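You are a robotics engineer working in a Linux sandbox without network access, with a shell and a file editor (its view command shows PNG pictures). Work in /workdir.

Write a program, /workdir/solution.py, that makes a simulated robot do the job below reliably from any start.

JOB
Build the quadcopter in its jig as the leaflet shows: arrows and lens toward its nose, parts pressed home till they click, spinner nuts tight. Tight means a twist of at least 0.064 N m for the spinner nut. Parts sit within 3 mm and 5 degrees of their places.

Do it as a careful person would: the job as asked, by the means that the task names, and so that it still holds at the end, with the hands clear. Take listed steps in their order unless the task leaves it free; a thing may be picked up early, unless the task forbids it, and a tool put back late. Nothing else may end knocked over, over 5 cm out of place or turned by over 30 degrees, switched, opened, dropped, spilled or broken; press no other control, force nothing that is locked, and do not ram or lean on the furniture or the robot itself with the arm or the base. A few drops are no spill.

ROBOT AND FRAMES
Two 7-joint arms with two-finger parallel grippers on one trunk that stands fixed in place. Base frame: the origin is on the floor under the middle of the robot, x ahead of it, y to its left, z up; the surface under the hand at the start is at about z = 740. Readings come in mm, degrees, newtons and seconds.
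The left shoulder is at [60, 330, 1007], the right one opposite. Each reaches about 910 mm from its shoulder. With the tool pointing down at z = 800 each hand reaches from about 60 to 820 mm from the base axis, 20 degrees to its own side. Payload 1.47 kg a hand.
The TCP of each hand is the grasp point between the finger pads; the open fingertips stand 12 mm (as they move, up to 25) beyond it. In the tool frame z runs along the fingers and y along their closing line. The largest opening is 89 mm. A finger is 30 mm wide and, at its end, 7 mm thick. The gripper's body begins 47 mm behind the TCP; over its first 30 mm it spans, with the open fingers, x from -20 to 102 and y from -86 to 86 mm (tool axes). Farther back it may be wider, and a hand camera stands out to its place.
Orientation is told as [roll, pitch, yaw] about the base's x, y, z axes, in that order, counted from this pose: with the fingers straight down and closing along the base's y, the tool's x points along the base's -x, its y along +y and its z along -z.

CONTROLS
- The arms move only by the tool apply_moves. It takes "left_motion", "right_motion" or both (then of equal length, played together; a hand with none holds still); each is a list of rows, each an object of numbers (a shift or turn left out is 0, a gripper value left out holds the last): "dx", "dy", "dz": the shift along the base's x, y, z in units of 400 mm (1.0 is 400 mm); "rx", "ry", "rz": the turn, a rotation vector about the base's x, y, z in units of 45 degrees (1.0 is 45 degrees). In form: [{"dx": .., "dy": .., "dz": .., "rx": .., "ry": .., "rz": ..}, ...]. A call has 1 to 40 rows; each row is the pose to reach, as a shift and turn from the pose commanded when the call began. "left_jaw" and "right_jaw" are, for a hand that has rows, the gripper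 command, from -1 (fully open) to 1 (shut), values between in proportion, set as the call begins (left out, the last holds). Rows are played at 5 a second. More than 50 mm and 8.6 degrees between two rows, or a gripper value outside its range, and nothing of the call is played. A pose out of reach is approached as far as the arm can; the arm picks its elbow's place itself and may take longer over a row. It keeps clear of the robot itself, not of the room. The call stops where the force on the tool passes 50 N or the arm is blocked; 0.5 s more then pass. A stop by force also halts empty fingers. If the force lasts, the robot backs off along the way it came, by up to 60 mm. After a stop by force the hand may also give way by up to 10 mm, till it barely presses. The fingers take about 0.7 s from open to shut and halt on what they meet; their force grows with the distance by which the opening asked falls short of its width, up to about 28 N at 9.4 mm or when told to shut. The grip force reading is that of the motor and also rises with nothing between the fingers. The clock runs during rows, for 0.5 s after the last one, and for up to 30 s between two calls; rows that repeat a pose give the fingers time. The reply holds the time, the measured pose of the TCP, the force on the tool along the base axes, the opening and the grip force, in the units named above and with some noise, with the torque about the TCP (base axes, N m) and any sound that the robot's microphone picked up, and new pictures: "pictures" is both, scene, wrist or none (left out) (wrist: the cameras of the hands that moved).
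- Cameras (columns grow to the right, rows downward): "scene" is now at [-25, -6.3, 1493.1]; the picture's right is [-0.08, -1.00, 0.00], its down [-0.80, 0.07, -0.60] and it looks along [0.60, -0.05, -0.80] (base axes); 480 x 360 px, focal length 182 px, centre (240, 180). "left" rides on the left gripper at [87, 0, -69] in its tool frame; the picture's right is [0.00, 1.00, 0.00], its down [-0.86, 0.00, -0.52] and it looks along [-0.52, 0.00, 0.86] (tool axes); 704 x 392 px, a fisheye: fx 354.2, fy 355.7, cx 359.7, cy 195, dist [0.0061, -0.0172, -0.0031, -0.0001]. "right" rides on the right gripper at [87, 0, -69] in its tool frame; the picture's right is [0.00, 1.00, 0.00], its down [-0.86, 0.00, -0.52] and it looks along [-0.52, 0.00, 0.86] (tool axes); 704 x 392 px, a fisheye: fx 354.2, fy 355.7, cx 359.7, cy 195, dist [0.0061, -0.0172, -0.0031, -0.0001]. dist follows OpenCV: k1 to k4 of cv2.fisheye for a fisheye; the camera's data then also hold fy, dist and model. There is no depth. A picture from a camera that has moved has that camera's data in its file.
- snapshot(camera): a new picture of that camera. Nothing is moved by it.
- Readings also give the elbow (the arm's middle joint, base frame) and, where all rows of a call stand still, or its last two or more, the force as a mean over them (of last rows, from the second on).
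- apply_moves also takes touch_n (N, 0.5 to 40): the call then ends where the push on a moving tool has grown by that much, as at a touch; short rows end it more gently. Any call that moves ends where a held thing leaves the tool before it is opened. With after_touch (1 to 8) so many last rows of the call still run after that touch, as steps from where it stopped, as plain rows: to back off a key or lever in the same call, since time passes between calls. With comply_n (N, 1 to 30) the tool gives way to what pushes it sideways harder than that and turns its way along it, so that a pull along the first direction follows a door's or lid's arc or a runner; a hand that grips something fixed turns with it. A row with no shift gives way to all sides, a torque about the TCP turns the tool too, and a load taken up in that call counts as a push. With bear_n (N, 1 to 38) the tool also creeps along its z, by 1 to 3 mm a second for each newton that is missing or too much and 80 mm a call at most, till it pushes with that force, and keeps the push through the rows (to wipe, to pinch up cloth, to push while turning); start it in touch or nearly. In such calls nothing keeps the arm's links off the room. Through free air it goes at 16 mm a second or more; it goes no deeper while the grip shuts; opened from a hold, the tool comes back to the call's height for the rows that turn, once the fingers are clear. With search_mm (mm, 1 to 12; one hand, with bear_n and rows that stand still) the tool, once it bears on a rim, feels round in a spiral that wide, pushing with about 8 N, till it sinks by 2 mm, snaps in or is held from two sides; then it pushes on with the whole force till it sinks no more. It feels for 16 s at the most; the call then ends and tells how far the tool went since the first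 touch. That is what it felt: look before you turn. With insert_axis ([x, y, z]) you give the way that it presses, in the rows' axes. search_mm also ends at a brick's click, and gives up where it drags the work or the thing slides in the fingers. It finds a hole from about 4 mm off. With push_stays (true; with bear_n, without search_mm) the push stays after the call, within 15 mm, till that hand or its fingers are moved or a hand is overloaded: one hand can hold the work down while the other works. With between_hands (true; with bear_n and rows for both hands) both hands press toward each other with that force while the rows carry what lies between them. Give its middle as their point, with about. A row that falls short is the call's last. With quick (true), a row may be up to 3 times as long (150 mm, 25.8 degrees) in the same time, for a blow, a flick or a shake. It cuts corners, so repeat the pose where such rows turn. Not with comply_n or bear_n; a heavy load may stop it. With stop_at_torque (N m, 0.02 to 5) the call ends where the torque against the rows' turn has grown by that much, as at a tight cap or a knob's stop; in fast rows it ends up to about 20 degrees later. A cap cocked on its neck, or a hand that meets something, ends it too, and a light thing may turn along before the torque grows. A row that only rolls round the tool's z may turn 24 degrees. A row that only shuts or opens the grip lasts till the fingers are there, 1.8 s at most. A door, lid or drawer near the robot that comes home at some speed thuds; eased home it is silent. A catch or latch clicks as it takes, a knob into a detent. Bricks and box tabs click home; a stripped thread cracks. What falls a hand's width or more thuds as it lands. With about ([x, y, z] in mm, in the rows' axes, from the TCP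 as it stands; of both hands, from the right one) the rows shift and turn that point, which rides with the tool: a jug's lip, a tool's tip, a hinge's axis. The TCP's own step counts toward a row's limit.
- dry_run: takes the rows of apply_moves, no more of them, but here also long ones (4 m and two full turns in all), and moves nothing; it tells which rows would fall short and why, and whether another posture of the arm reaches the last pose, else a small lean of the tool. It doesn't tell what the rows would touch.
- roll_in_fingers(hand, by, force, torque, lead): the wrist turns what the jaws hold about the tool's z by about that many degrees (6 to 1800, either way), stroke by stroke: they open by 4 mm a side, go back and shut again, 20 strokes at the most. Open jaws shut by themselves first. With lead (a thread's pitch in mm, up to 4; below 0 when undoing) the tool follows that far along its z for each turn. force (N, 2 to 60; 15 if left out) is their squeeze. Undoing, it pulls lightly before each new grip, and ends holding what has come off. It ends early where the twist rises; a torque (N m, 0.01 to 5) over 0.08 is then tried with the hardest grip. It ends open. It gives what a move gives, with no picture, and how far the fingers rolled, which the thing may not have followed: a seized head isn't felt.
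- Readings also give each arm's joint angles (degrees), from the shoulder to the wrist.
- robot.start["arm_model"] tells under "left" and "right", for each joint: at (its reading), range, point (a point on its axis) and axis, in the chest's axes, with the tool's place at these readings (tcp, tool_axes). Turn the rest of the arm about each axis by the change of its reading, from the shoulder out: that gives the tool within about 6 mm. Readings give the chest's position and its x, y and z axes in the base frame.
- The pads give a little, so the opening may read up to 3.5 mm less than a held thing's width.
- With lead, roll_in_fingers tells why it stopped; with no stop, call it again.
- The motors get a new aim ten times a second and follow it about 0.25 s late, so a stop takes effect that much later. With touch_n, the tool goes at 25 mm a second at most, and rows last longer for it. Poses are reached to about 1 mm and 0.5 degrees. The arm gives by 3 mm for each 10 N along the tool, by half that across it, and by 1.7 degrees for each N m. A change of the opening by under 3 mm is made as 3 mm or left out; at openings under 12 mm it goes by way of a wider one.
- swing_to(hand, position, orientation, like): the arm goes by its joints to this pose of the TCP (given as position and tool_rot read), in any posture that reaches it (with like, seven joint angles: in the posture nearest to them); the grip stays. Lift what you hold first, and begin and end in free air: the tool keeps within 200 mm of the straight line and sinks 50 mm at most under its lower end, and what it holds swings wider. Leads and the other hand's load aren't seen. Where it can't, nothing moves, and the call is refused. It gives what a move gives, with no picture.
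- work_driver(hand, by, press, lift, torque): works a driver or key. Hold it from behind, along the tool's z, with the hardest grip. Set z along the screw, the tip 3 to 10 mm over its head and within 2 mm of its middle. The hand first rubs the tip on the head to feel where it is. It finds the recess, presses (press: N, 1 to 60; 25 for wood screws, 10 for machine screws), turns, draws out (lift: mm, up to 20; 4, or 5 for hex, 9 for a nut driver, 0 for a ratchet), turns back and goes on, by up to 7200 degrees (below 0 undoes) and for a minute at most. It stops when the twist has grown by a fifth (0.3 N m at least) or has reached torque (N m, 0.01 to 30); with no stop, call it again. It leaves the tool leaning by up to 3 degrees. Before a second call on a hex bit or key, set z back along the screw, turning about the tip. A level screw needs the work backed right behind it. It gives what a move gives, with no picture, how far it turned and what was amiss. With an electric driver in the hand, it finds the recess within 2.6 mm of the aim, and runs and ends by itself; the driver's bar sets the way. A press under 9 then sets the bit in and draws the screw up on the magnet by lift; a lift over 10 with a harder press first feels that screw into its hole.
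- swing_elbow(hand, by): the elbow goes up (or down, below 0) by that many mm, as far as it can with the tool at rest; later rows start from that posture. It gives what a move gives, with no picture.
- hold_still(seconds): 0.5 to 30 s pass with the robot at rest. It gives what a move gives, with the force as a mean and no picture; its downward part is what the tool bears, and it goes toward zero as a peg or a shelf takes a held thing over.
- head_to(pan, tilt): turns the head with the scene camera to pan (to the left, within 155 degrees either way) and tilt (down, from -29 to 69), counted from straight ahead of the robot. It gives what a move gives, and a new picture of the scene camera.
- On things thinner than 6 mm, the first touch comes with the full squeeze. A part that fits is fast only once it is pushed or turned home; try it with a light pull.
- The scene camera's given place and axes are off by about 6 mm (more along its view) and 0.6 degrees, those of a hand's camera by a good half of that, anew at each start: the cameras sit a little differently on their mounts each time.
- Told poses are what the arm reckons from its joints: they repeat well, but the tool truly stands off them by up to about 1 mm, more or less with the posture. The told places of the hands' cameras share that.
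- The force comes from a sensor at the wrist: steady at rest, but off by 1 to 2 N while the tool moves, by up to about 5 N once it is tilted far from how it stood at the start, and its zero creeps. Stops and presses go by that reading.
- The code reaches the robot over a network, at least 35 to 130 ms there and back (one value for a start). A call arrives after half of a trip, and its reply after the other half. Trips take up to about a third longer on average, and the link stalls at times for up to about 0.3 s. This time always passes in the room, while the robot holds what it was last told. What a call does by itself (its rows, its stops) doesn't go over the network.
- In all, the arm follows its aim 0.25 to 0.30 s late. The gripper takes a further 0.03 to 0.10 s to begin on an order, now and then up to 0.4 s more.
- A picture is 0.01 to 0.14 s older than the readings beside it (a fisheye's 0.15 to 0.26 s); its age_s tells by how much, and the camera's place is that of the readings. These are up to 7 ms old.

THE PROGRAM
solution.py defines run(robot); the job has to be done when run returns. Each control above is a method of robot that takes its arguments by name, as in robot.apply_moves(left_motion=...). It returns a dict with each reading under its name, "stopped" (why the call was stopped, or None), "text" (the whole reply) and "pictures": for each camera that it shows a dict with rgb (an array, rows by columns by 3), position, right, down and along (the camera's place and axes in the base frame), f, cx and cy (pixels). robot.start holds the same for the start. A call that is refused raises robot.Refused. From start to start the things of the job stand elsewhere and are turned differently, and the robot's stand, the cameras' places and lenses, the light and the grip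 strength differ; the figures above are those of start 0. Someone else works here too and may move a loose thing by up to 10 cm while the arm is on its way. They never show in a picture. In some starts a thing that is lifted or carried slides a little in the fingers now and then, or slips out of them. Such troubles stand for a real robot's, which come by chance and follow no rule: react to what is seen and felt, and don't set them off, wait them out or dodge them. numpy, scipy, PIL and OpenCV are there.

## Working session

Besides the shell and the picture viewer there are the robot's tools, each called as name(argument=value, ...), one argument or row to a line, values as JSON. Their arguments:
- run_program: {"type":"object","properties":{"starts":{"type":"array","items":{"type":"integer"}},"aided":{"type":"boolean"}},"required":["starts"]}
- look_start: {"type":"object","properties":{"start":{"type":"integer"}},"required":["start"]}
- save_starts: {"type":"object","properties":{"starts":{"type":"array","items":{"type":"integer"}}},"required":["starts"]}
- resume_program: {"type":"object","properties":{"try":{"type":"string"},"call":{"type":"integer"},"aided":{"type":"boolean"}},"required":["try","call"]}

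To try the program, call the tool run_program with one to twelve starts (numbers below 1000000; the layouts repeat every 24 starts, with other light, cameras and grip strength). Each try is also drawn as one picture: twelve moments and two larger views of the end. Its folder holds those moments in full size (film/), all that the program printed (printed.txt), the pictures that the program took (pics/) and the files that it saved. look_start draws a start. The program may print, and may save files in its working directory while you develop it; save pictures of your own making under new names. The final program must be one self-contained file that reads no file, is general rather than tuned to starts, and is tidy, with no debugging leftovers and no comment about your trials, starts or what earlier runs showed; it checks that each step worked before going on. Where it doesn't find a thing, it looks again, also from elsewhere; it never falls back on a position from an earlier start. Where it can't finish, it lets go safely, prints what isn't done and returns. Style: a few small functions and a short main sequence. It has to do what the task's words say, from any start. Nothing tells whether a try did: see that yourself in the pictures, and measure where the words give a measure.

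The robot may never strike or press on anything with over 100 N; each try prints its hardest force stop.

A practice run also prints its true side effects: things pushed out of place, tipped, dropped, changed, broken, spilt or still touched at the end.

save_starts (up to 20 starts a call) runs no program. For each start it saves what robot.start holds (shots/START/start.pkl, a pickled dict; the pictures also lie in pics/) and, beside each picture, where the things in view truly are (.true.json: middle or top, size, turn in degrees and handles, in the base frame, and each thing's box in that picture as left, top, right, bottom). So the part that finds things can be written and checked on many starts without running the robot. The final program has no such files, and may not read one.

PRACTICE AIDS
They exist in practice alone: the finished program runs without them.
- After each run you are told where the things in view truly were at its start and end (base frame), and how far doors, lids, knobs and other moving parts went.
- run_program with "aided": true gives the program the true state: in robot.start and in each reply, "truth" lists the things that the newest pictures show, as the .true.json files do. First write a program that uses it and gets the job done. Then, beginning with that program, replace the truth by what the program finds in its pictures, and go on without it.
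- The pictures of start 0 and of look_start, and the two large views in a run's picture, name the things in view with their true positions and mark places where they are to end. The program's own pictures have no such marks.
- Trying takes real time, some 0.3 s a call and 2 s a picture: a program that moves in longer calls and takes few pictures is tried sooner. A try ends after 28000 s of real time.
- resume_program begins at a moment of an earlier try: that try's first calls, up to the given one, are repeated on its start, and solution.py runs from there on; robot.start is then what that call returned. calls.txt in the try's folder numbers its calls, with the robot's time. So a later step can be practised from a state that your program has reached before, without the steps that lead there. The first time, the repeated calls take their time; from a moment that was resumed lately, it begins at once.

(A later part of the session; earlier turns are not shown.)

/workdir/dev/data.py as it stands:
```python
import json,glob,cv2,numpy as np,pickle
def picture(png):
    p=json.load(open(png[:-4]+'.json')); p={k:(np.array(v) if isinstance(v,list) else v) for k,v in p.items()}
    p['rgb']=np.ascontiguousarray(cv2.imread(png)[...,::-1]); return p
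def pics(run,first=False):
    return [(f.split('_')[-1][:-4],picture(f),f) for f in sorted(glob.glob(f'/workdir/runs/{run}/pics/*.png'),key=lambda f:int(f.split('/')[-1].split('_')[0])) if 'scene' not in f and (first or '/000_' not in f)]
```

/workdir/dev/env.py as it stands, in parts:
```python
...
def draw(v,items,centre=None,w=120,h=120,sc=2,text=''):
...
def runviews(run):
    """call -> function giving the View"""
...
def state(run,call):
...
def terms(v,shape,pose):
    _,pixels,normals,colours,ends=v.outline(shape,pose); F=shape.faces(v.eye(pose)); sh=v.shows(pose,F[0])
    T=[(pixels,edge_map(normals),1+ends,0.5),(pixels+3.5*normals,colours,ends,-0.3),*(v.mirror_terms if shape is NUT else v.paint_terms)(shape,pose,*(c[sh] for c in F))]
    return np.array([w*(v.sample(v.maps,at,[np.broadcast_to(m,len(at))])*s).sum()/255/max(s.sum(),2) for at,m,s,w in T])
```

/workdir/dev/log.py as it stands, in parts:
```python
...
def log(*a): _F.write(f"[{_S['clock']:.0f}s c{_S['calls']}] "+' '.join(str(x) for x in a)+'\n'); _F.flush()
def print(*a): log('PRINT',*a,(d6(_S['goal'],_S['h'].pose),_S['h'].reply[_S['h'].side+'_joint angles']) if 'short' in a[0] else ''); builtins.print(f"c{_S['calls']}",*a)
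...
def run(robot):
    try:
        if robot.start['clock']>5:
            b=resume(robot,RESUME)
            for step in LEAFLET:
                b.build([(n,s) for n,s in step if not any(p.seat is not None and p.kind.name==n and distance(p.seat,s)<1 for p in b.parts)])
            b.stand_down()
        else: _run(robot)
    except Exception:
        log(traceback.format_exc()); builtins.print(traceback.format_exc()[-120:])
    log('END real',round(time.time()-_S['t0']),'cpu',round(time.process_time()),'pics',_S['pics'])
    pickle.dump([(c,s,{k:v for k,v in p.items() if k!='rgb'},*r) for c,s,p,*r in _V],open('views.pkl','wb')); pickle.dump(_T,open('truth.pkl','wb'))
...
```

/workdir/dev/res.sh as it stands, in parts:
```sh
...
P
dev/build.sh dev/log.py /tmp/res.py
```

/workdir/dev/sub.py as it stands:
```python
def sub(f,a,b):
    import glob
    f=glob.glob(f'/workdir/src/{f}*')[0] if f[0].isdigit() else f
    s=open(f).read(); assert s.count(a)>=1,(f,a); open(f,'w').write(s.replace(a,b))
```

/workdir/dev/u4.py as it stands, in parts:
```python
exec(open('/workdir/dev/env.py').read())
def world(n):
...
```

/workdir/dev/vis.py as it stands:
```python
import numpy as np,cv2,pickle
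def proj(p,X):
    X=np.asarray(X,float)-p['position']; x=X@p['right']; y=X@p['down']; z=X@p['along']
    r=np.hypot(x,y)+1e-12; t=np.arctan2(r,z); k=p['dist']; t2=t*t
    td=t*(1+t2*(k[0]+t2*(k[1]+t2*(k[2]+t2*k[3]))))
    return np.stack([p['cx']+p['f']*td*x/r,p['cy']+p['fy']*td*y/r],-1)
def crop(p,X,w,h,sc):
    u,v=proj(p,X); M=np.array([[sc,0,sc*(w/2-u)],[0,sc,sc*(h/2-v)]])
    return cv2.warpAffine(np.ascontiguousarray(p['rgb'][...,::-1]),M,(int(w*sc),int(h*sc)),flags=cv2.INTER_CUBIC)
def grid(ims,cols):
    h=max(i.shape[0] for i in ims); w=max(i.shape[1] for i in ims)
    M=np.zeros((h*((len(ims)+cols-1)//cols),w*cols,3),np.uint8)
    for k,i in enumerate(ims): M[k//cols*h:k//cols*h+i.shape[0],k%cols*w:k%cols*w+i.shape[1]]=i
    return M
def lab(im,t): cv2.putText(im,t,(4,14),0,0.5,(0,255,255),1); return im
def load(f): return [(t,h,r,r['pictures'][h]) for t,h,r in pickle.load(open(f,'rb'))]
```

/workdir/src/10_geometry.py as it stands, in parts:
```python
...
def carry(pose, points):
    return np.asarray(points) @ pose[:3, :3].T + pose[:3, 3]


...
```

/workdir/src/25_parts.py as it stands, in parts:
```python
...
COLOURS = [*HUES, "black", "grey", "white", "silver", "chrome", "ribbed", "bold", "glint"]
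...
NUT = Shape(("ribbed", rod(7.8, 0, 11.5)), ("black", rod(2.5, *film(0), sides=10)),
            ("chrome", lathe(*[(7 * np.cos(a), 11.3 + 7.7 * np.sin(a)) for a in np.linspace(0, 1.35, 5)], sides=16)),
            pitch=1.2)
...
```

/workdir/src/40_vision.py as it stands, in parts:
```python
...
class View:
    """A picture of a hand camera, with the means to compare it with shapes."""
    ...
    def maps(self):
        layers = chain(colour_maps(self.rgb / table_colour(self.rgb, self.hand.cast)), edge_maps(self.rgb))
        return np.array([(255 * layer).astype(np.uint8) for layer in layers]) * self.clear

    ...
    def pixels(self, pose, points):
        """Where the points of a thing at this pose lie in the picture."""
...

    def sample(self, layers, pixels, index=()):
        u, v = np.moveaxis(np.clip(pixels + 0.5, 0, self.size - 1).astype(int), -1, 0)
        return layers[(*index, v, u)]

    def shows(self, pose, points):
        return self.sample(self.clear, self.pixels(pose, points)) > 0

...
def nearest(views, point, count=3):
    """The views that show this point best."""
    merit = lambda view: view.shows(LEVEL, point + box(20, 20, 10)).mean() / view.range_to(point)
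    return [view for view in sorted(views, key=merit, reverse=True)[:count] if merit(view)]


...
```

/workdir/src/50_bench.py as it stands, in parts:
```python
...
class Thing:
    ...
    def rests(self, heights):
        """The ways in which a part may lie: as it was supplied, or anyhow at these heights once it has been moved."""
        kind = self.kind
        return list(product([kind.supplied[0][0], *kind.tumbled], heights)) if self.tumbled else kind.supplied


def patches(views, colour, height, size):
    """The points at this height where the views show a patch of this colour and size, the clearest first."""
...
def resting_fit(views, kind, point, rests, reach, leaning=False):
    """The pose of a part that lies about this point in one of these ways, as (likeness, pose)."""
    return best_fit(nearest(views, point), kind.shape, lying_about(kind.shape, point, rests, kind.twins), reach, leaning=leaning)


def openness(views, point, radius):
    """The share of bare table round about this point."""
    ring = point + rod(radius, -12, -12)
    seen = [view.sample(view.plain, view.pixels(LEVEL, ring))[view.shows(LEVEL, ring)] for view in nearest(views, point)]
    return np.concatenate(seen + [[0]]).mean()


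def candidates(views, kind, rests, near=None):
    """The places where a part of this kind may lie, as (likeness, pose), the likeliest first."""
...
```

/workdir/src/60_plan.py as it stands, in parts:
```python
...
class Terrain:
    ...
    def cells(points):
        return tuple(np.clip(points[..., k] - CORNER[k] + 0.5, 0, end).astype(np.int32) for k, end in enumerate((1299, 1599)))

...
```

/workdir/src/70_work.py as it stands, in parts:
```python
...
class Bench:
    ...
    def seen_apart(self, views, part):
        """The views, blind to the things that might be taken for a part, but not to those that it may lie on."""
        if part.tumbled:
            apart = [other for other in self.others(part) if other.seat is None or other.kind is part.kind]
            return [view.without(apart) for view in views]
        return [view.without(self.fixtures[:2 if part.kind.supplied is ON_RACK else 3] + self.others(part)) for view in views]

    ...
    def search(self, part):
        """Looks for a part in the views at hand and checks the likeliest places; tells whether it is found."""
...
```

run_program(
  starts=[12,13,14,15,16,17,18,19,20,21,22,23],
  aided=true,
)

```text
start 12: the program ran to its end; ended at 323 s after 67 calls; force stops 0; side effects: none; picture: runs/040_start12/film.png
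truly, at the start (base frame, mm): green propeller middle [525.0, -69.0, 750.0], turned -90.0 degrees; pink propeller middle [598.0, -99.0, 750.0], turned -94.0 degrees; green propeller middle [560.0, -85.0, 760.0], turned -88.0 degrees; pink propeller middle [670.0, -77.0, 750.0], turned -76.0 degrees; speed controller middle [731.0, 215.0, 744.0], turned -129.0 degrees; brushless motor middle [646.0, -318.0, 752.0], turned -158.0 degrees; brushless motor middle [708.0, -215.0, 752.0], turned 138.0 degrees; spinner nut middle [778.0, -156.0, 748.0], turned -176.0 degrees; brushless motor middle [621.0, -215.0, 752.0], turned -38.0 degrees; spinner nut middle [468.0, -328.0, 748.0], turned 123.0 degrees; brushless motor middle [765.0, -284.0, 752.0], turned 94.0 degrees; spinner nut middle [343.0, -202.0, 748.0], turned 74.0 degrees; flight controller middle [412.0, 118.0, 744.0], turned -38.0 degrees; nose camera middle [693.0, 437.0, 750.0], turned 60.0 degrees; radio receiver middle [474.0, 85.0, 749.0], turned -162.0 degrees; top deck middle [566.0, 290.0, 755.0], turned -90.0 degrees
truly, at the end (base frame, mm): green propeller middle [525.0, -69.0, 750.0], turned -90.0 degrees; pink propeller middle [598.0, -99.0, 750.0], turned -94.0 degrees; green propeller middle [560.0, -85.0, 760.0], turned -88.0 degrees; pink propeller middle [670.0, -77.0, 750.0], turned -76.0 degrees; speed controller middle [731.0, 215.0, 744.0], turned -129.0 degrees; brushless motor middle [646.0, -318.0, 752.0], turned -158.0 degrees; spinner nut middle [735.0, 32.0, 748.0], turned 46.0 degrees; brushless motor middle [708.0, -215.0, 752.0], turned 138.0 degrees; spinner nut middle [778.0, -156.0, 748.0], turned -176.0 degrees; brushless motor middle [621.0, -215.0, 752.0], turned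 -38.0 degrees; spinner nut middle [468.0, -328.0, 748.0], turned 123.0 degrees; brushless motor middle [765.0, -284.0, 752.0], turned 94.0 degrees; spinner nut middle [343.0, -202.0, 748.0], turned 74.0 degrees; flight controller middle [412.0, 118.0, 744.0], turned -38.0 degrees; nose camera middle [693.0, 437.0, 750.0], turned 60.0 degrees; radio receiver middle [474.0, 85.0, 749.0], turned -162.0 degrees

start 13: the simulator could not run this start; take another

start 14: the program ran to its end; ended at 292 s after 65 calls; force stops 0; side effects: none; picture: runs/040_start14/film.png
truly, at the start (base frame, mm): green propeller middle [590.0, -195.0, 750.0], turned -103.0 degrees; pink propeller middle [662.0, -206.0, 750.0], turned -42.0 degrees; green propeller middle [623.0, -191.0, 750.0], turned -90.0 degrees; pink propeller middle [690.0, -185.0, 750.0], turned -72.0 degrees; speed controller middle [497.0, 19.0, 744.0], turned -23.0 degrees; spinner nut middle [510.0, -70.0, 748.0], turned -160.0 degrees; brushless motor middle [412.0, -140.0, 752.0], turned 117.0 degrees; spinner nut middle [755.0, -322.0, 748.0], turned 102.0 degrees; brushless motor middle [509.0, -301.0, 752.0], turned -37.0 degrees; spinner nut middle [754.0, -374.0, 748.0], turned 132.0 degrees; brushless motor middle [772.0, -265.0, 752.0], turned 141.0 degrees; spinner nut middle [715.0, -429.0, 748.0], turned 98.0 degrees; flight controller middle [655.0, 273.0, 744.0], turned -144.0 degrees; nose camera middle [784.0, 236.0, 750.0], turned -23.0 degrees; radio receiver middle [847.0, 219.0, 749.0], turned -124.0 degrees; top deck middle [616.0, 190.0, 755.0], turned -90.0 degrees
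truly, at the end (base frame, mm): green propeller middle [590.0, -195.0, 750.0], turned -103.0 degrees; pink propeller middle [662.0, -206.0, 750.0], turned -42.0 degrees; green propeller middle [623.0, -191.0, 750.0], turned -90.0 degrees; pink propeller middle [690.0, -185.0, 750.0], turned -72.0 degrees; speed controller middle [497.0, 19.0, 744.0], turned -23.0 degrees; brushless motor middle [784.0, -96.0, 752.0], turned -150.0 degrees; spinner nut middle [510.0, -70.0, 748.0], turned -160.0 degrees; brushless motor middle [412.0, -140.0, 752.0], turned 117.0 degrees; spinner nut middle [755.0, -322.0, 748.0], turned 102.0 degrees; brushless motor middle [509.0, -301.0, 752.0], turned -37.0 degrees; spinner nut middle [754.0, -374.0, 748.0], turned 132.0 degrees; brushless motor middle [772.0, -265.0, 752.0], turned 141.0 degrees; spinner nut middle [715.0, -429.0, 748.0], turned 98.0 degrees; flight controller middle [655.0, 273.0, 744.0], turned -144.0 degrees; nose camera middle [784.0, 236.0, 750.0], turned -23.0 degrees; radio receiver middle [847.0, 219.0, 749.0], turned -124.0 degrees

start 15: the program ran to its end; ended at 371 s after 113 calls; force stops 0; side effects: none; picture: runs/040_start15/film.png
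truly, at the start (base frame, mm): green propeller middle [510.0, -286.0, 760.0], turned -93.0 degrees; pink propeller middle [594.0, -284.0, 750.0], turned -85.0 degrees; green propeller middle [545.0, -296.0, 750.0], turned -92.0 degrees; pink propeller middle [698.0, -275.0, 750.0], turned -83.0 degrees; speed controller middle [494.0, -123.0, 744.0], turned -124.0 degrees; brushless motor middle [346.0, -275.0, 752.0], turned 86.0 degrees; brushless motor middle [681.0, -368.0, 752.0], turned 11.0 degrees; spinner nut middle [399.0, -272.0, 748.0], turned -20.0 degrees; brushless motor middle [391.0, -182.0, 752.0], turned 31.0 degrees; spinner nut middle [469.0, -183.0, 748.0], turned 143.0 degrees; brushless motor middle [637.0, -459.0, 752.0], turned 32.0 degrees; spinner nut middle [679.0, -520.0, 748.0], turned 17.0 degrees; flight controller middle [841.0, 103.0, 744.0], turned 107.0 degrees; nose camera middle [673.0, 73.0, 750.0], turned 35.0 degrees; radio receiver middle [605.0, 168.0, 749.0], turned -86.0 degrees; top deck middle [566.0, 90.0, 755.0], turned -90.0 degrees
truly, at the end (base frame, mm): green propeller middle [510.0, -286.0, 760.0], turned -93.0 degrees; pink propeller middle [594.0, -284.0, 750.0], turned -85.0 degrees; green propeller middle [545.0, -296.0, 750.0], turned -92.0 degrees; speed controller middle [494.0, -123.0, 744.0], turned -124.0 degrees; brushless motor middle [346.0, -275.0, 752.0], turned 86.0 degrees; spinner nut middle [399.0, -272.0, 748.0], turned -20.0 degrees; brushless motor middle [391.0, -182.0, 752.0], turned 31.0 degrees; spinner nut middle [469.0, -183.0, 748.0], turned 143.0 degrees; brushless motor middle [637.0, -459.0, 752.0], turned 32.0 degrees; flight controller middle [841.0, 103.0, 744.0],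 turned 107.0 degrees; nose camera middle [673.0, 73.0, 750.0], turned 35.0 degrees; radio receiver middle [605.0, 168.0, 749.0], turned -86.0 degrees; top deck middle [566.0, 90.0, 755.0], turned -90.0 degrees; drone battery middle [434.0, -81.0, 751.0], turned 174.0 degrees; navigation puck middle [554.0, -381.0, 748.0], turned -49.0 degrees; round cell middle [510.0, 325.0, 754.0], turned -90.0 degrees
c115 the antenna was not found

start 16: the simulator could not run this start; take another

start 17: the simulator could not run this start; take another

start 18: the program did not end by itself; ended at 94 s after 38 calls; force stops 0; side effects: none; picture: runs/040_start18/film.png
truly, at the start (base frame, mm): green propeller middle [521.0, -144.0, 750.0], turned -90.0 degrees; pink propeller middle [597.0, -147.0, 750.0], turned -88.0 degrees; green propeller middle [560.0, -135.0, 760.0], turned -88.0 degrees; pink propeller middle [695.0, -111.0, 750.0], turned -88.0 degrees; speed controller middle [606.0, -64.0, 744.0], turned 25.0 degrees; brushless motor middle [685.0, -297.0, 752.0], turned 168.0 degrees; spinner nut middle [770.0, -217.0, 748.0], turned -88.0 degrees; brushless motor middle [477.0, 14.0, 752.0], turned 11.0 degrees; spinner nut middle [875.0, -207.0, 748.0], turned 45.0 degrees; brushless motor middle [584.0, -241.0, 752.0], turned -52.0 degrees; spinner nut middle [634.0, -265.0, 748.0], turned -10.0 degrees; brushless motor middle [809.0, -265.0, 752.0], turned 94.0 degrees; spinner nut middle [645.0, -360.0, 748.0], turned -105.0 degrees; flight controller middle [461.0, 159.0, 744.0], turned -122.0 degrees; nose camera middle [665.0, 247.0, 750.0], turned -34.0 degrees; radio receiver middle [793.0, 297.0, 749.0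], turned 81.0 degrees
truly, at the end (base frame, mm): green propeller middle [521.0, -144.0, 750.0], turned -90.0 degrees; pink propeller middle [597.0, -147.0, 750.0], turned -88.0 degrees; green propeller middle [560.0, -135.0, 760.0], turned -88.0 degrees; pink propeller middle [695.0, -111.0, 750.0], turned -88.0 degrees; speed controller middle [606.0, -64.0, 744.0], turned 25.0 degrees; brushless motor middle [685.0, -297.0, 752.0], turned 168.0 degrees; spinner nut middle [770.0, -217.0, 748.0], turned -88.0 degrees; brushless motor middle [477.0, 14.0, 752.0], turned 11.0 degrees; brushless motor middle [584.0, -241.0, 752.0], turned -52.0 degrees; spinner nut middle [634.0, -265.0, 748.0], turned -10.0 degrees; brushless motor middle [809.0, -265.0, 752.0], turned 94.0 degrees; flight controller middle [461.0, 159.0, 744.0], turned -122.0 degrees; nose camera middle [665.0, 247.0, 750.0], turned -34.0 degrees; radio receiver middle [793.0, 297.0, 749.0], turned 81.0 degrees; top deck middle [566.0, 240.0, 755.0], turned -90.0 degrees; drone battery middle [331.0, 155.0, 751.0], turned 53.0 degrees

start 19: the program ran to its end; ended at 267 s after 59 calls; force stops 0; side effects: none; picture: runs/040_start19/film.png
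truly, at the start (base frame, mm): green propeller middle [523.0, -271.0, 750.0], turned -88.0 degrees; pink propeller middle [621.0, -272.0, 750.0], turned -91.0 degrees; green propeller middle [572.0, -289.0, 750.0], turned -78.0 degrees; pink propeller middle [703.0, -295.0, 750.0], turned -69.0 degrees; speed controller middle [687.0, 209.0, 744.0], turned 129.0 degrees; brushless motor middle [834.0, -378.0, 752.0], turned 171.0 degrees; spinner nut middle [726.0, -394.0, 748.0], turned 73.0 degrees; brushless motor middle [386.0, -442.0, 752.0], turned 105.0 degrees; spinner nut middle [464.0, -394.0, 748.0], turned 127.0 degrees; brushless motor middle [604.0, -450.0, 752.0], turned 119.0 degrees; spinner nut middle [522.0, -380.0, 748.0], turned -89.0 degrees; brushless motor middle [494.0, -465.0, 752.0], turned 40.0 degrees; spinner nut middle [766.0, -133.0, 748.0], turned 53.0 degrees; flight controller middle [810.0, 210.0, 744.0], turned 126.0 degrees; nose camera middle [766.0, 135.0, 750.0], turned 14.0 degrees; radio receiver middle [701.0, 105.0, 749.0], turned 64.0 degrees
truly, at the end (base frame, mm): green propeller middle [523.0, -271.0, 750.0], turned -88.0 degrees; pink propeller middle [621.0, -272.0, 750.0], turned -91.0 degrees; pink propeller middle [703.0, -295.0, 750.0], turned -69.0 degrees; speed controller middle [687.0, 209.0, 744.0], turned 129.0 degrees; brushless motor middle [834.0, -378.0, 752.0], turned 171.0 degrees; spinner nut middle [726.0, -394.0, 748.0], turned 73.0 degrees; brushless motor middle [386.0, -442.0, 752.0], turned 105.0 degrees; brushless motor middle [494.0, -465.0, 752.0], turned 40.0 degrees; spinner nut middle [766.0, -133.0, 748.0], turned 53.0 degrees; flight controller middle [810.0, 210.0, 744.0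], turned 126.0 degrees; nose camera middle [766.0, 135.0, 750.0], turned 14.0 degrees; radio receiver middle [701.0, 105.0, 749.0], turned 64.0 degrees; top deck middle [566.0, 90.0, 755.0], turned -90.0 degrees; drone battery middle [433.0, 77.0, 751.0], turned -174.0 degrees; video antenna middle [628.0, -530.0, 747.0], turned -34.0 degrees; quadcopter leaflet middle [899.0, -114.0, 873.0], turned -90.0 degrees

start 20: the program ran to its end; ended at 263 s after 62 calls; force stops 0; side effects: none; picture: runs/040_start20/film.png
truly, at the start (base frame, mm): green propeller middle [560.0, -135.0, 760.0], turned -94.0 degrees; pink propeller middle [670.0, -149.0, 750.0], turned -98.0 degrees; green propeller middle [611.0, -158.0, 750.0], turned -121.0 degrees; pink propeller middle [741.0, -138.0, 750.0], turned -83.0 degrees; speed controller middle [709.0, 224.0, 744.0], turned 120.0 degrees; brushless motor middle [671.0, -381.0, 752.0], turned 73.0 degrees; spinner nut middle [442.0, -42.0, 748.0], turned -100.0 degrees; brushless motor middle [515.0, -20.0, 752.0], turned 32.0 degrees; spinner nut middle [848.0, -220.0, 748.0], turned 170.0 degrees; brushless motor middle [555.0, -291.0, 752.0], turned -135.0 degrees; spinner nut middle [856.0, -314.0, 748.0], turned 115.0 degrees; brushless motor middle [738.0, -280.0, 752.0], turned -179.0 degrees; spinner nut middle [402.0, -199.0, 748.0], turned 128.0 degrees; flight controller middle [478.0, 282.0, 744.0], turned -101.0 degrees; nose camera middle [775.0, 265.0, 750.0], turned 167.0 degrees; radio receiver middle [787.0, 12.0, 749.0], turned 83.0 degrees
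truly, at the end (base frame, mm): green propeller middle [560.0, -135.0, 760.0], turned -94.0 degrees; pink propeller middle [670.0, -149.0, 750.0], turned -98.0 degrees; green propeller middle [611.0, -158.0, 750.0], turned -121.0 degrees; pink propeller middle [741.0, -138.0, 750.0], turned -83.0 degrees; speed controller middle [709.0, 224.0, 744.0], turned 120.0 degrees; brushless motor middle [671.0, -381.0, 752.0], turned 73.0 degrees; brushless motor middle [515.0, -20.0, 752.0], turned 32.0 degrees; spinner nut middle [848.0, -220.0, 748.0], turned 170.0 degrees; brushless motor middle [555.0, -291.0, 752.0], turned -135.0 degrees; spinner nut middle [856.0, -314.0, 748.0], turned 115.0 degrees; brushless motor middle [738.0, -280.0, 752.0], turned -179.0 degrees; spinner nut middle [402.0, -199.0, 748.0], turned 128.0 degrees; flight controller middle [478.0, 282.0, 744.0], turned -101.0 degrees; nose camera middle [775.0, 265.0, 750.0], turned 167.0 degrees; radio receiver middle [787.0, 12.0, 749.0], turned 83.0 degrees; top deck middle [616.0, 240.0, 755.0], turned -90.0 degrees

start 21: the simulator could not run this start; take another

start 22: the program ran to its end; ended at 355 s after 72 calls; force stops 0; side effects: none; picture: runs/040_start22/film.png
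truly, at the start (base frame, mm): green propeller middle [525.0, -124.0, 750.0], turned -91.0 degrees; pink propeller middle [597.0, -126.0, 750.0], turned -91.0 degrees; green propeller middle [560.0, -135.0, 760.0], turned -88.0 degrees; pink propeller middle [692.0, -147.0, 750.0], turned -68.0 degrees; speed controller middle [454.0, 87.0, 744.0], turned 51.0 degrees; brushless motor middle [484.0, -4.0, 752.0], turned -81.0 degrees; spinner nut middle [428.0, -80.0, 748.0], turned -7.0 degrees; brushless motor middle [508.0, -328.0, 752.0], turned -82.0 degrees; spinner nut middle [807.0, -226.0, 748.0], turned 104.0 degrees; brushless motor middle [676.0, -285.0, 752.0], turned -69.0 degrees; spinner nut middle [748.0, 55.0, 748.0], turned 29.0 degrees; brushless motor middle [482.0, -265.0, 752.0], turned 1.0 degrees; spinner nut middle [397.0, -119.0, 748.0], turned -2.0 degrees; flight controller middle [559.0, 317.0, 744.0], turned -93.0 degrees; nose camera middle [687.0, 216.0, 750.0], turned 134.0 degrees; radio receiver middle [390.0, 312.0, 749.0], turned 150.0 degrees
truly, at the end (base frame, mm): green propeller middle [525.0, -124.0, 750.0], turned -91.0 degrees; pink propeller middle [597.0, -126.0, 750.0], turned -91.0 degrees; green propeller middle [560.0, -135.0, 760.0], turned -88.0 degrees; pink propeller middle [692.0, -147.0, 750.0], turned -68.0 degrees; speed controller middle [454.0, 87.0, 744.0], turned 51.0 degrees; brushless motor middle [484.0, -4.0, 752.0], turned -81.0 degrees; spinner nut middle [428.0, -80.0, 748.0], turned -7.0 degrees; brushless motor middle [508.0, -328.0, 752.0], turned -82.0 degrees; spinner nut middle [807.0, -226.0, 748.0], turned 104.0 degrees; brushless motor middle [676.0, -285.0, 752.0], turned -69.0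 degrees; spinner nut middle [748.0, 55.0, 748.0], turned 29.0 degrees; brushless motor middle [482.0, -265.0, 752.0], turned 1.0 degrees; spinner nut middle [397.0, -119.0, 748.0], turned -2.0 degrees; flight controller middle [559.0, 317.0, 744.0], turned -93.0 degrees; nose camera middle [687.0, 216.0, 750.0], turned 134.0 degrees; radio receiver middle [390.0, 312.0, 749.0], turned 150.0 degrees

start 23: the simulator could not run this start; take another
```

```bash
cd /workdir; free -m; nproc; cat /sys/fs/cgroup/memory.max /sys/fs/cgroup/memory.peak /sys/fs/cgroup/memory.events 2>/dev/null | tr '\n' ' '; echo; dmesg 2>/dev/null | tail -5; df -h /workdir /tmp | tail -2; for n in 12 13 14 15 16 17 18 19 20 21 22 23; do d=runs/040_start$n; echo "$n $(ls $d 2>/dev/null| wc -l) $(stat -c %y $d/solution.py 2>/dev/null | cut -c12-19) $(stat -c %y $d/log.txt 2>/dev/null| cut -c12-19) $(tail -1 $d/log.txt 2>/dev/null| cut -c1-90) | $(tail -1 $d/printed.txt 2>/dev/null| cut -c1-80)"; done; ps aux --sort=-rss | head -5 | cut -c1-160
```

```text
               total        used        free      shared  buff/cache   available
Mem:            3984         324        3685          13         196        3660
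Swap:              0           0           0
2

/dev/vda        252G  2.6G   79G   4% /
/dev/vda        252G  2.6G   79G   4% /
12 10 22:31:35 22:51:40 [323s c69] END real 1202 cpu 188 pics 24 | 
13 4 22:31:16 22:37:38 [91s c40]   examine True motor@[336.3 -65.7 751.9] tilt90 0.69 truth[337. -65. 752.] yaw12 | 
14 10 22:31:00 22:51:25 [292s c67] END real 1223 cpu 205 pics 24 | 
15 9 22:31:00 22:50:16 [371s c115] END real 1154 cpu 129 pics 40 | c115 the antenna was not found
16 4 22:31:18 22:37:42 [92s c40]   examine True motor@[429.5 -66.5 751.9] tilt90 0.57 truth[430. -67. 752.] yaw65 | 
17 4 22:31:34 22:37:27 [88s c38] frame [664.8 -30.  740.    0.1   0.  180. ] rack [ -4.7 205.6   0.    0.    0.   | 
18 7 22:31:17 22:34:06 [39s c24] frame [ 615.    70.9  740.    -0.    -0.  -179.9] rack [ -3.7 205.3  -0.    0.   | 
19 10 22:31:00 22:50:57 [266s c61] END real 1196 cpu 194 pics 21 | 
20 10 22:31:00 22:51:05 [263s c64] END real 1203 cpu 201 pics 22 | 
21 4 22:31:17 22:37:49 [90s c41]   examine True motor@[ 573.1 -224.8  751.9] tilt90 0.67 truth[ 573. -225.  752.] | 
22 10 22:31:36 22:52:33 [355s c74] END real 1255 cpu 191 pics 24 | 
23 4 22:31:32 22:44:12 [92s c41]   examine True motor@[ 447.3 -340.4  751.9] tilt90 0.66 truth[ 447. -341.  752.] | 
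USER       PID %CPU %MEM    VSZ   RSS TTY      STAT START   TIME COMMAND
root         1  0.3  0.3  66200 13880 ?        S<Ll 16:55   1:05 /process_api --firecracker-init --addr 0.0.0.0:2024 --max-ws-buffer-size 32768 --block-local-co
agent    13095  0.0  0.1   7112  4240 ?        R    22:53   0:00 ps aux --sort=-rss
agent    13097  0.0  0.0   7696  3408 ?        S    22:53   0:00 cut -c1-160
```

```bash
cd /workdir; grep -n "\.maps" src/*.py | cut -c1-170; cat > dev/stock.py <<'E'
import sys,re,glob,numpy as np
for d in sys.argv[1:]:
    out=[]
    for l in open(f'/workdir/runs/{d}/log.txt'):
        if 'INSTALL' in l: break
        if 'examine' not in l: continue
        m=re.search(r'examine True (.*?)@\[(.*?)\] tilt(\d+) (\S+)(?: truth\[(.*?)\])?',l)
        if not m: out.append('F:'+re.search(r"\('(\w{3})",l)[1]+re.search(r'\) (\S+)',l[l.index('array'):].replace(')) ',') '))[1]); continue
        e=np.linalg.norm(np.array(m[2].split(),float)-np.array(m[5].split(),float)) if m[5] else -1
        if float(m[4])<0.55 or e>2.5: out.append(f"{m[1][:3]}{m[4]}"+(f'!{e:.0f}' if e>2.5 else '?' if e<0 else ''))
    print(d[4:],*out)
E
python dev/stock.py 040_start{12,14,15,19,20,22}; grep "ante" runs/040_start15/log.txt | cut -c1-150
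```

```text
src/40_vision.py:96:        return (dot(tint, tint)[..., 0] < 0.09 ** 2) & (tint @ WARM > -0.035) & (self.maps[EDGE_MAPS:].max(0) < 110)
src/40_vision.py:109:        view.maps, view.plain = self.maps * view.clear, self.plain
src/40_vision.py:197:        inner, outer = (self.sample(self.maps, line + side * normals[:, None], [colours[:, None]]) / 255 for side in (-2.2, 2.2))
src/40_vision.py:230:        total += share * (view.sample(view.maps, pixels + moved[:, None], [layers]) @ weights) / 255
src/50_bench.py:41:        total, weight = total + trust * view.sample(view.maps[COLOURS.index(colour)], pixels) / 255, weight + trust
start12 mot0.51 nut0.74!3
start14 nut0.68!3
start15 mot0.65!100 F:ant0.31 F:ant0.26 F:ant0.28 F:ant0.24 F:ant0.25 F:ant0.29 F:ant0.29
start19 mot0.63!111 nut0.55!205
start20 nut0.78!161 nut0.40!356
start22 pin0.76!97
[214s c55]   examine False ('antenna', array([561.7, 355.2, 748.3])) 0.31 
[225s c59]   examine False ('antenna', array([510.8, 302.1, 748.3])) 0.26 
[225s c59]   examine False ('antenna', array([684.7, 357.6, 748.3])) 0.28 
[294s c86]   examine False ('antenna', array([685.5, 309.9, 748.3])) 0.24 
[294s c86]   examine False ('antenna', array([685.7, 359.6, 748.3])) 0.25 
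[307s c90]   examine False ('antenna', array([510.6, 302.3, 748.3])) 0.29 
[371s c115]   examine False ('antenna', array([510.2, 302.5, 748.3])) 0.29 
[371s c115] PRINT the antenna was not found 
```

```bash
cd /workdir; python - <<'E'
exec(open('dev/sub.py').read())
sub('40',"        view.maps, view.plain = self.maps * view.clear, self.plain\n","        view.maps, view.plain = self.maps, self.plain\n")
sub('40',"    def shows(self, pose, points):",'''    def read(self, maps, pixels):
        """The values of these maps at these pixels, from 0 to 1; zero where the view is blind."""
        u, v = np.moveaxis(np.clip(pixels + 0.5, 0, self.size - 1).astype(int), -1, 0)
        return self.maps[maps, v, u] * self.clear[v, u] / 255

    def shows(self, pose, points):''')
sub('40','''    def sample(self, layers, pixels, index=()):
        u, v = np.moveaxis(np.clip(pixels + 0.5, 0, self.size - 1).astype(int), -1, 0)
        return layers[(*index, v, u)]
''','''    def cells(self, pixels):
        return tuple(np.clip(pixels[..., k] + 0.5, 0, self.size[k] - 1).astype(np.int32) for k in (1, 0))

    def sample(self, mask, pixels):
        return mask[self.cells(pixels)]
''')
sub('40','''        u, v = np.moveaxis(np.clip(pixels + 0.5, 0, self.size - 1).astype(int), -1, 0)
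        return self.maps[maps, v, u] * self.clear[v, u] / 255''','''        cells = self.cells(pixels)
        return self.maps[(maps, *cells)] * self.clear[cells] / 255''')
sub('40',"self.sample(self.maps, line + side * normals[:, None], [colours[:, None]]) / 255","self.read(colours[:, None], line + side * normals[:, None])")
sub('40',"share * (view.sample(view.maps, pixels + moved[:, None], [layers]) @ weights) / 255","share * (view.read(layers, pixels + moved[:, None]) @ weights)")
sub('50',"view.sample(view.maps[COLOURS.index(colour)], pixels) / 255","view.read(COLOURS.index(colour), pixels)")
sub('dev/env.py',"(v.sample(v.maps,at,[np.broadcast_to(m,len(at))])*s).sum()/255","(v.read(np.broadcast_to(m,len(at)),at)*s).sum()")
sub('dev/log.py',"'pics',_S['pics'])","'pics',_S['pics'],'MB',__import__('resource').getrusage(0).ru_maxrss//1024)")
E
grep nut runs/040_start20/log.txt | cut -c1-140; rm -f v/a.png; python - <<'E'
exec(open('/workdir/dev/env.py').read())
P=pics('040_start15')
R=runviews('040_start20'); v=R[max(R)]()
cv2.imwrite('v/a.png',grid([cv2.imread(P[k][2]) for k in (3,6,7)]+[cv2.imread(pics('040_start20')[-1][2])],2))
E
```

```text
[229s c61]   examine True nut@[442.5 -42.7 747.8] tilt90 0.78 truth[ 402. -199.  748.] yaw128.0 tilt90
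[229s c61]   examine True nut@[ 848.  -220.4  747.8] tilt90 0.76 truth[ 848. -220.  748.] yaw170.0 tilt90
[263s c64]   examine True nut@[ 857.3 -313.4  747.8] tilt90 0.69 truth[ 856. -314.  748.] yaw115.0 tilt90
[263s c64]   examine True nut@[ 361.1 -552.4  747.8] tilt90 0.40 truth[ 402. -199.  748.] yaw128.0 tilt90
```

View /workdir/v/a.png

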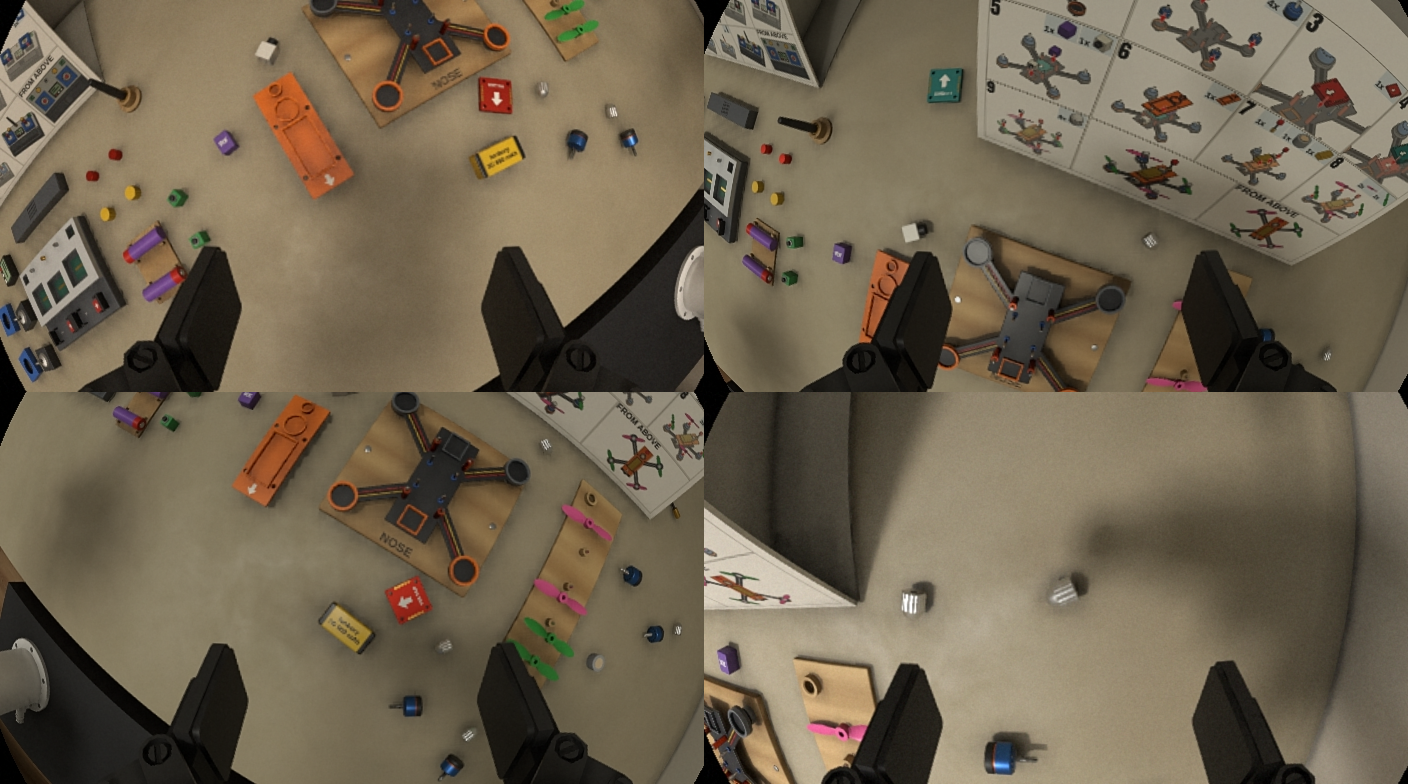

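```bash
cd /workdir; cat >> dev/env.py <<'E'
def surveyed(run):
    """the state after stock-taking and all views"""
    b=state(run,10**6) if glob.glob(f'/workdir/runs/{run}/state_*') else None
    R=runviews(run); P=pics(run); H={}
    for c,f in R.items():
        v=f(); H[v.hand.side]=v.hand
    if b:
        for h in b.hands: H[h.side]=h
    return b,[View(H[s],p,89) for s,p,f in P]
E
rm -f v/a.png; python - <<'E'
exec(open('/workdir/dev/env.py').read())
b,V=surveyed('040_start20'); part=b.parts.pop(); b.views=V[:-1]
W=b.seen_apart(b.views,part); t=np.array([402,-199,748.])
spots=patches(W,'ribbed',12,6); k=np.linalg.norm(spots-t,axis=1).argmin(); print(k,len(spots),spots[k],openness(W,spots[k],NUT.radius+14),resting_fit(W,part.kind,spots[k],part.rests([0]),7)[0])
print([(round(s,2),carry(p,NUT.middle).round()) for s,p in candidates(W,part.kind,part.rests([0]))[:4]])
ims=[draw(v,[],t,70,70,3) for v in nearest(V,t,3)]
P=pics('040_start15')
cv2.imwrite('v/a.png',grid([grid(ims,3),cv2.imread(P[5][2])],2))
E
```

```text
5 60 [ 405. -201.  752.] 0.9928057553956835 0.37963860213113987
[(0.4, array([1000., -543.,  748.])), (0.39, array([ 361., -553.,  748.])), (0.38, array([ 407., -204.,  748.])), (0.37, array([ 966., -544.,  748.]))]
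```

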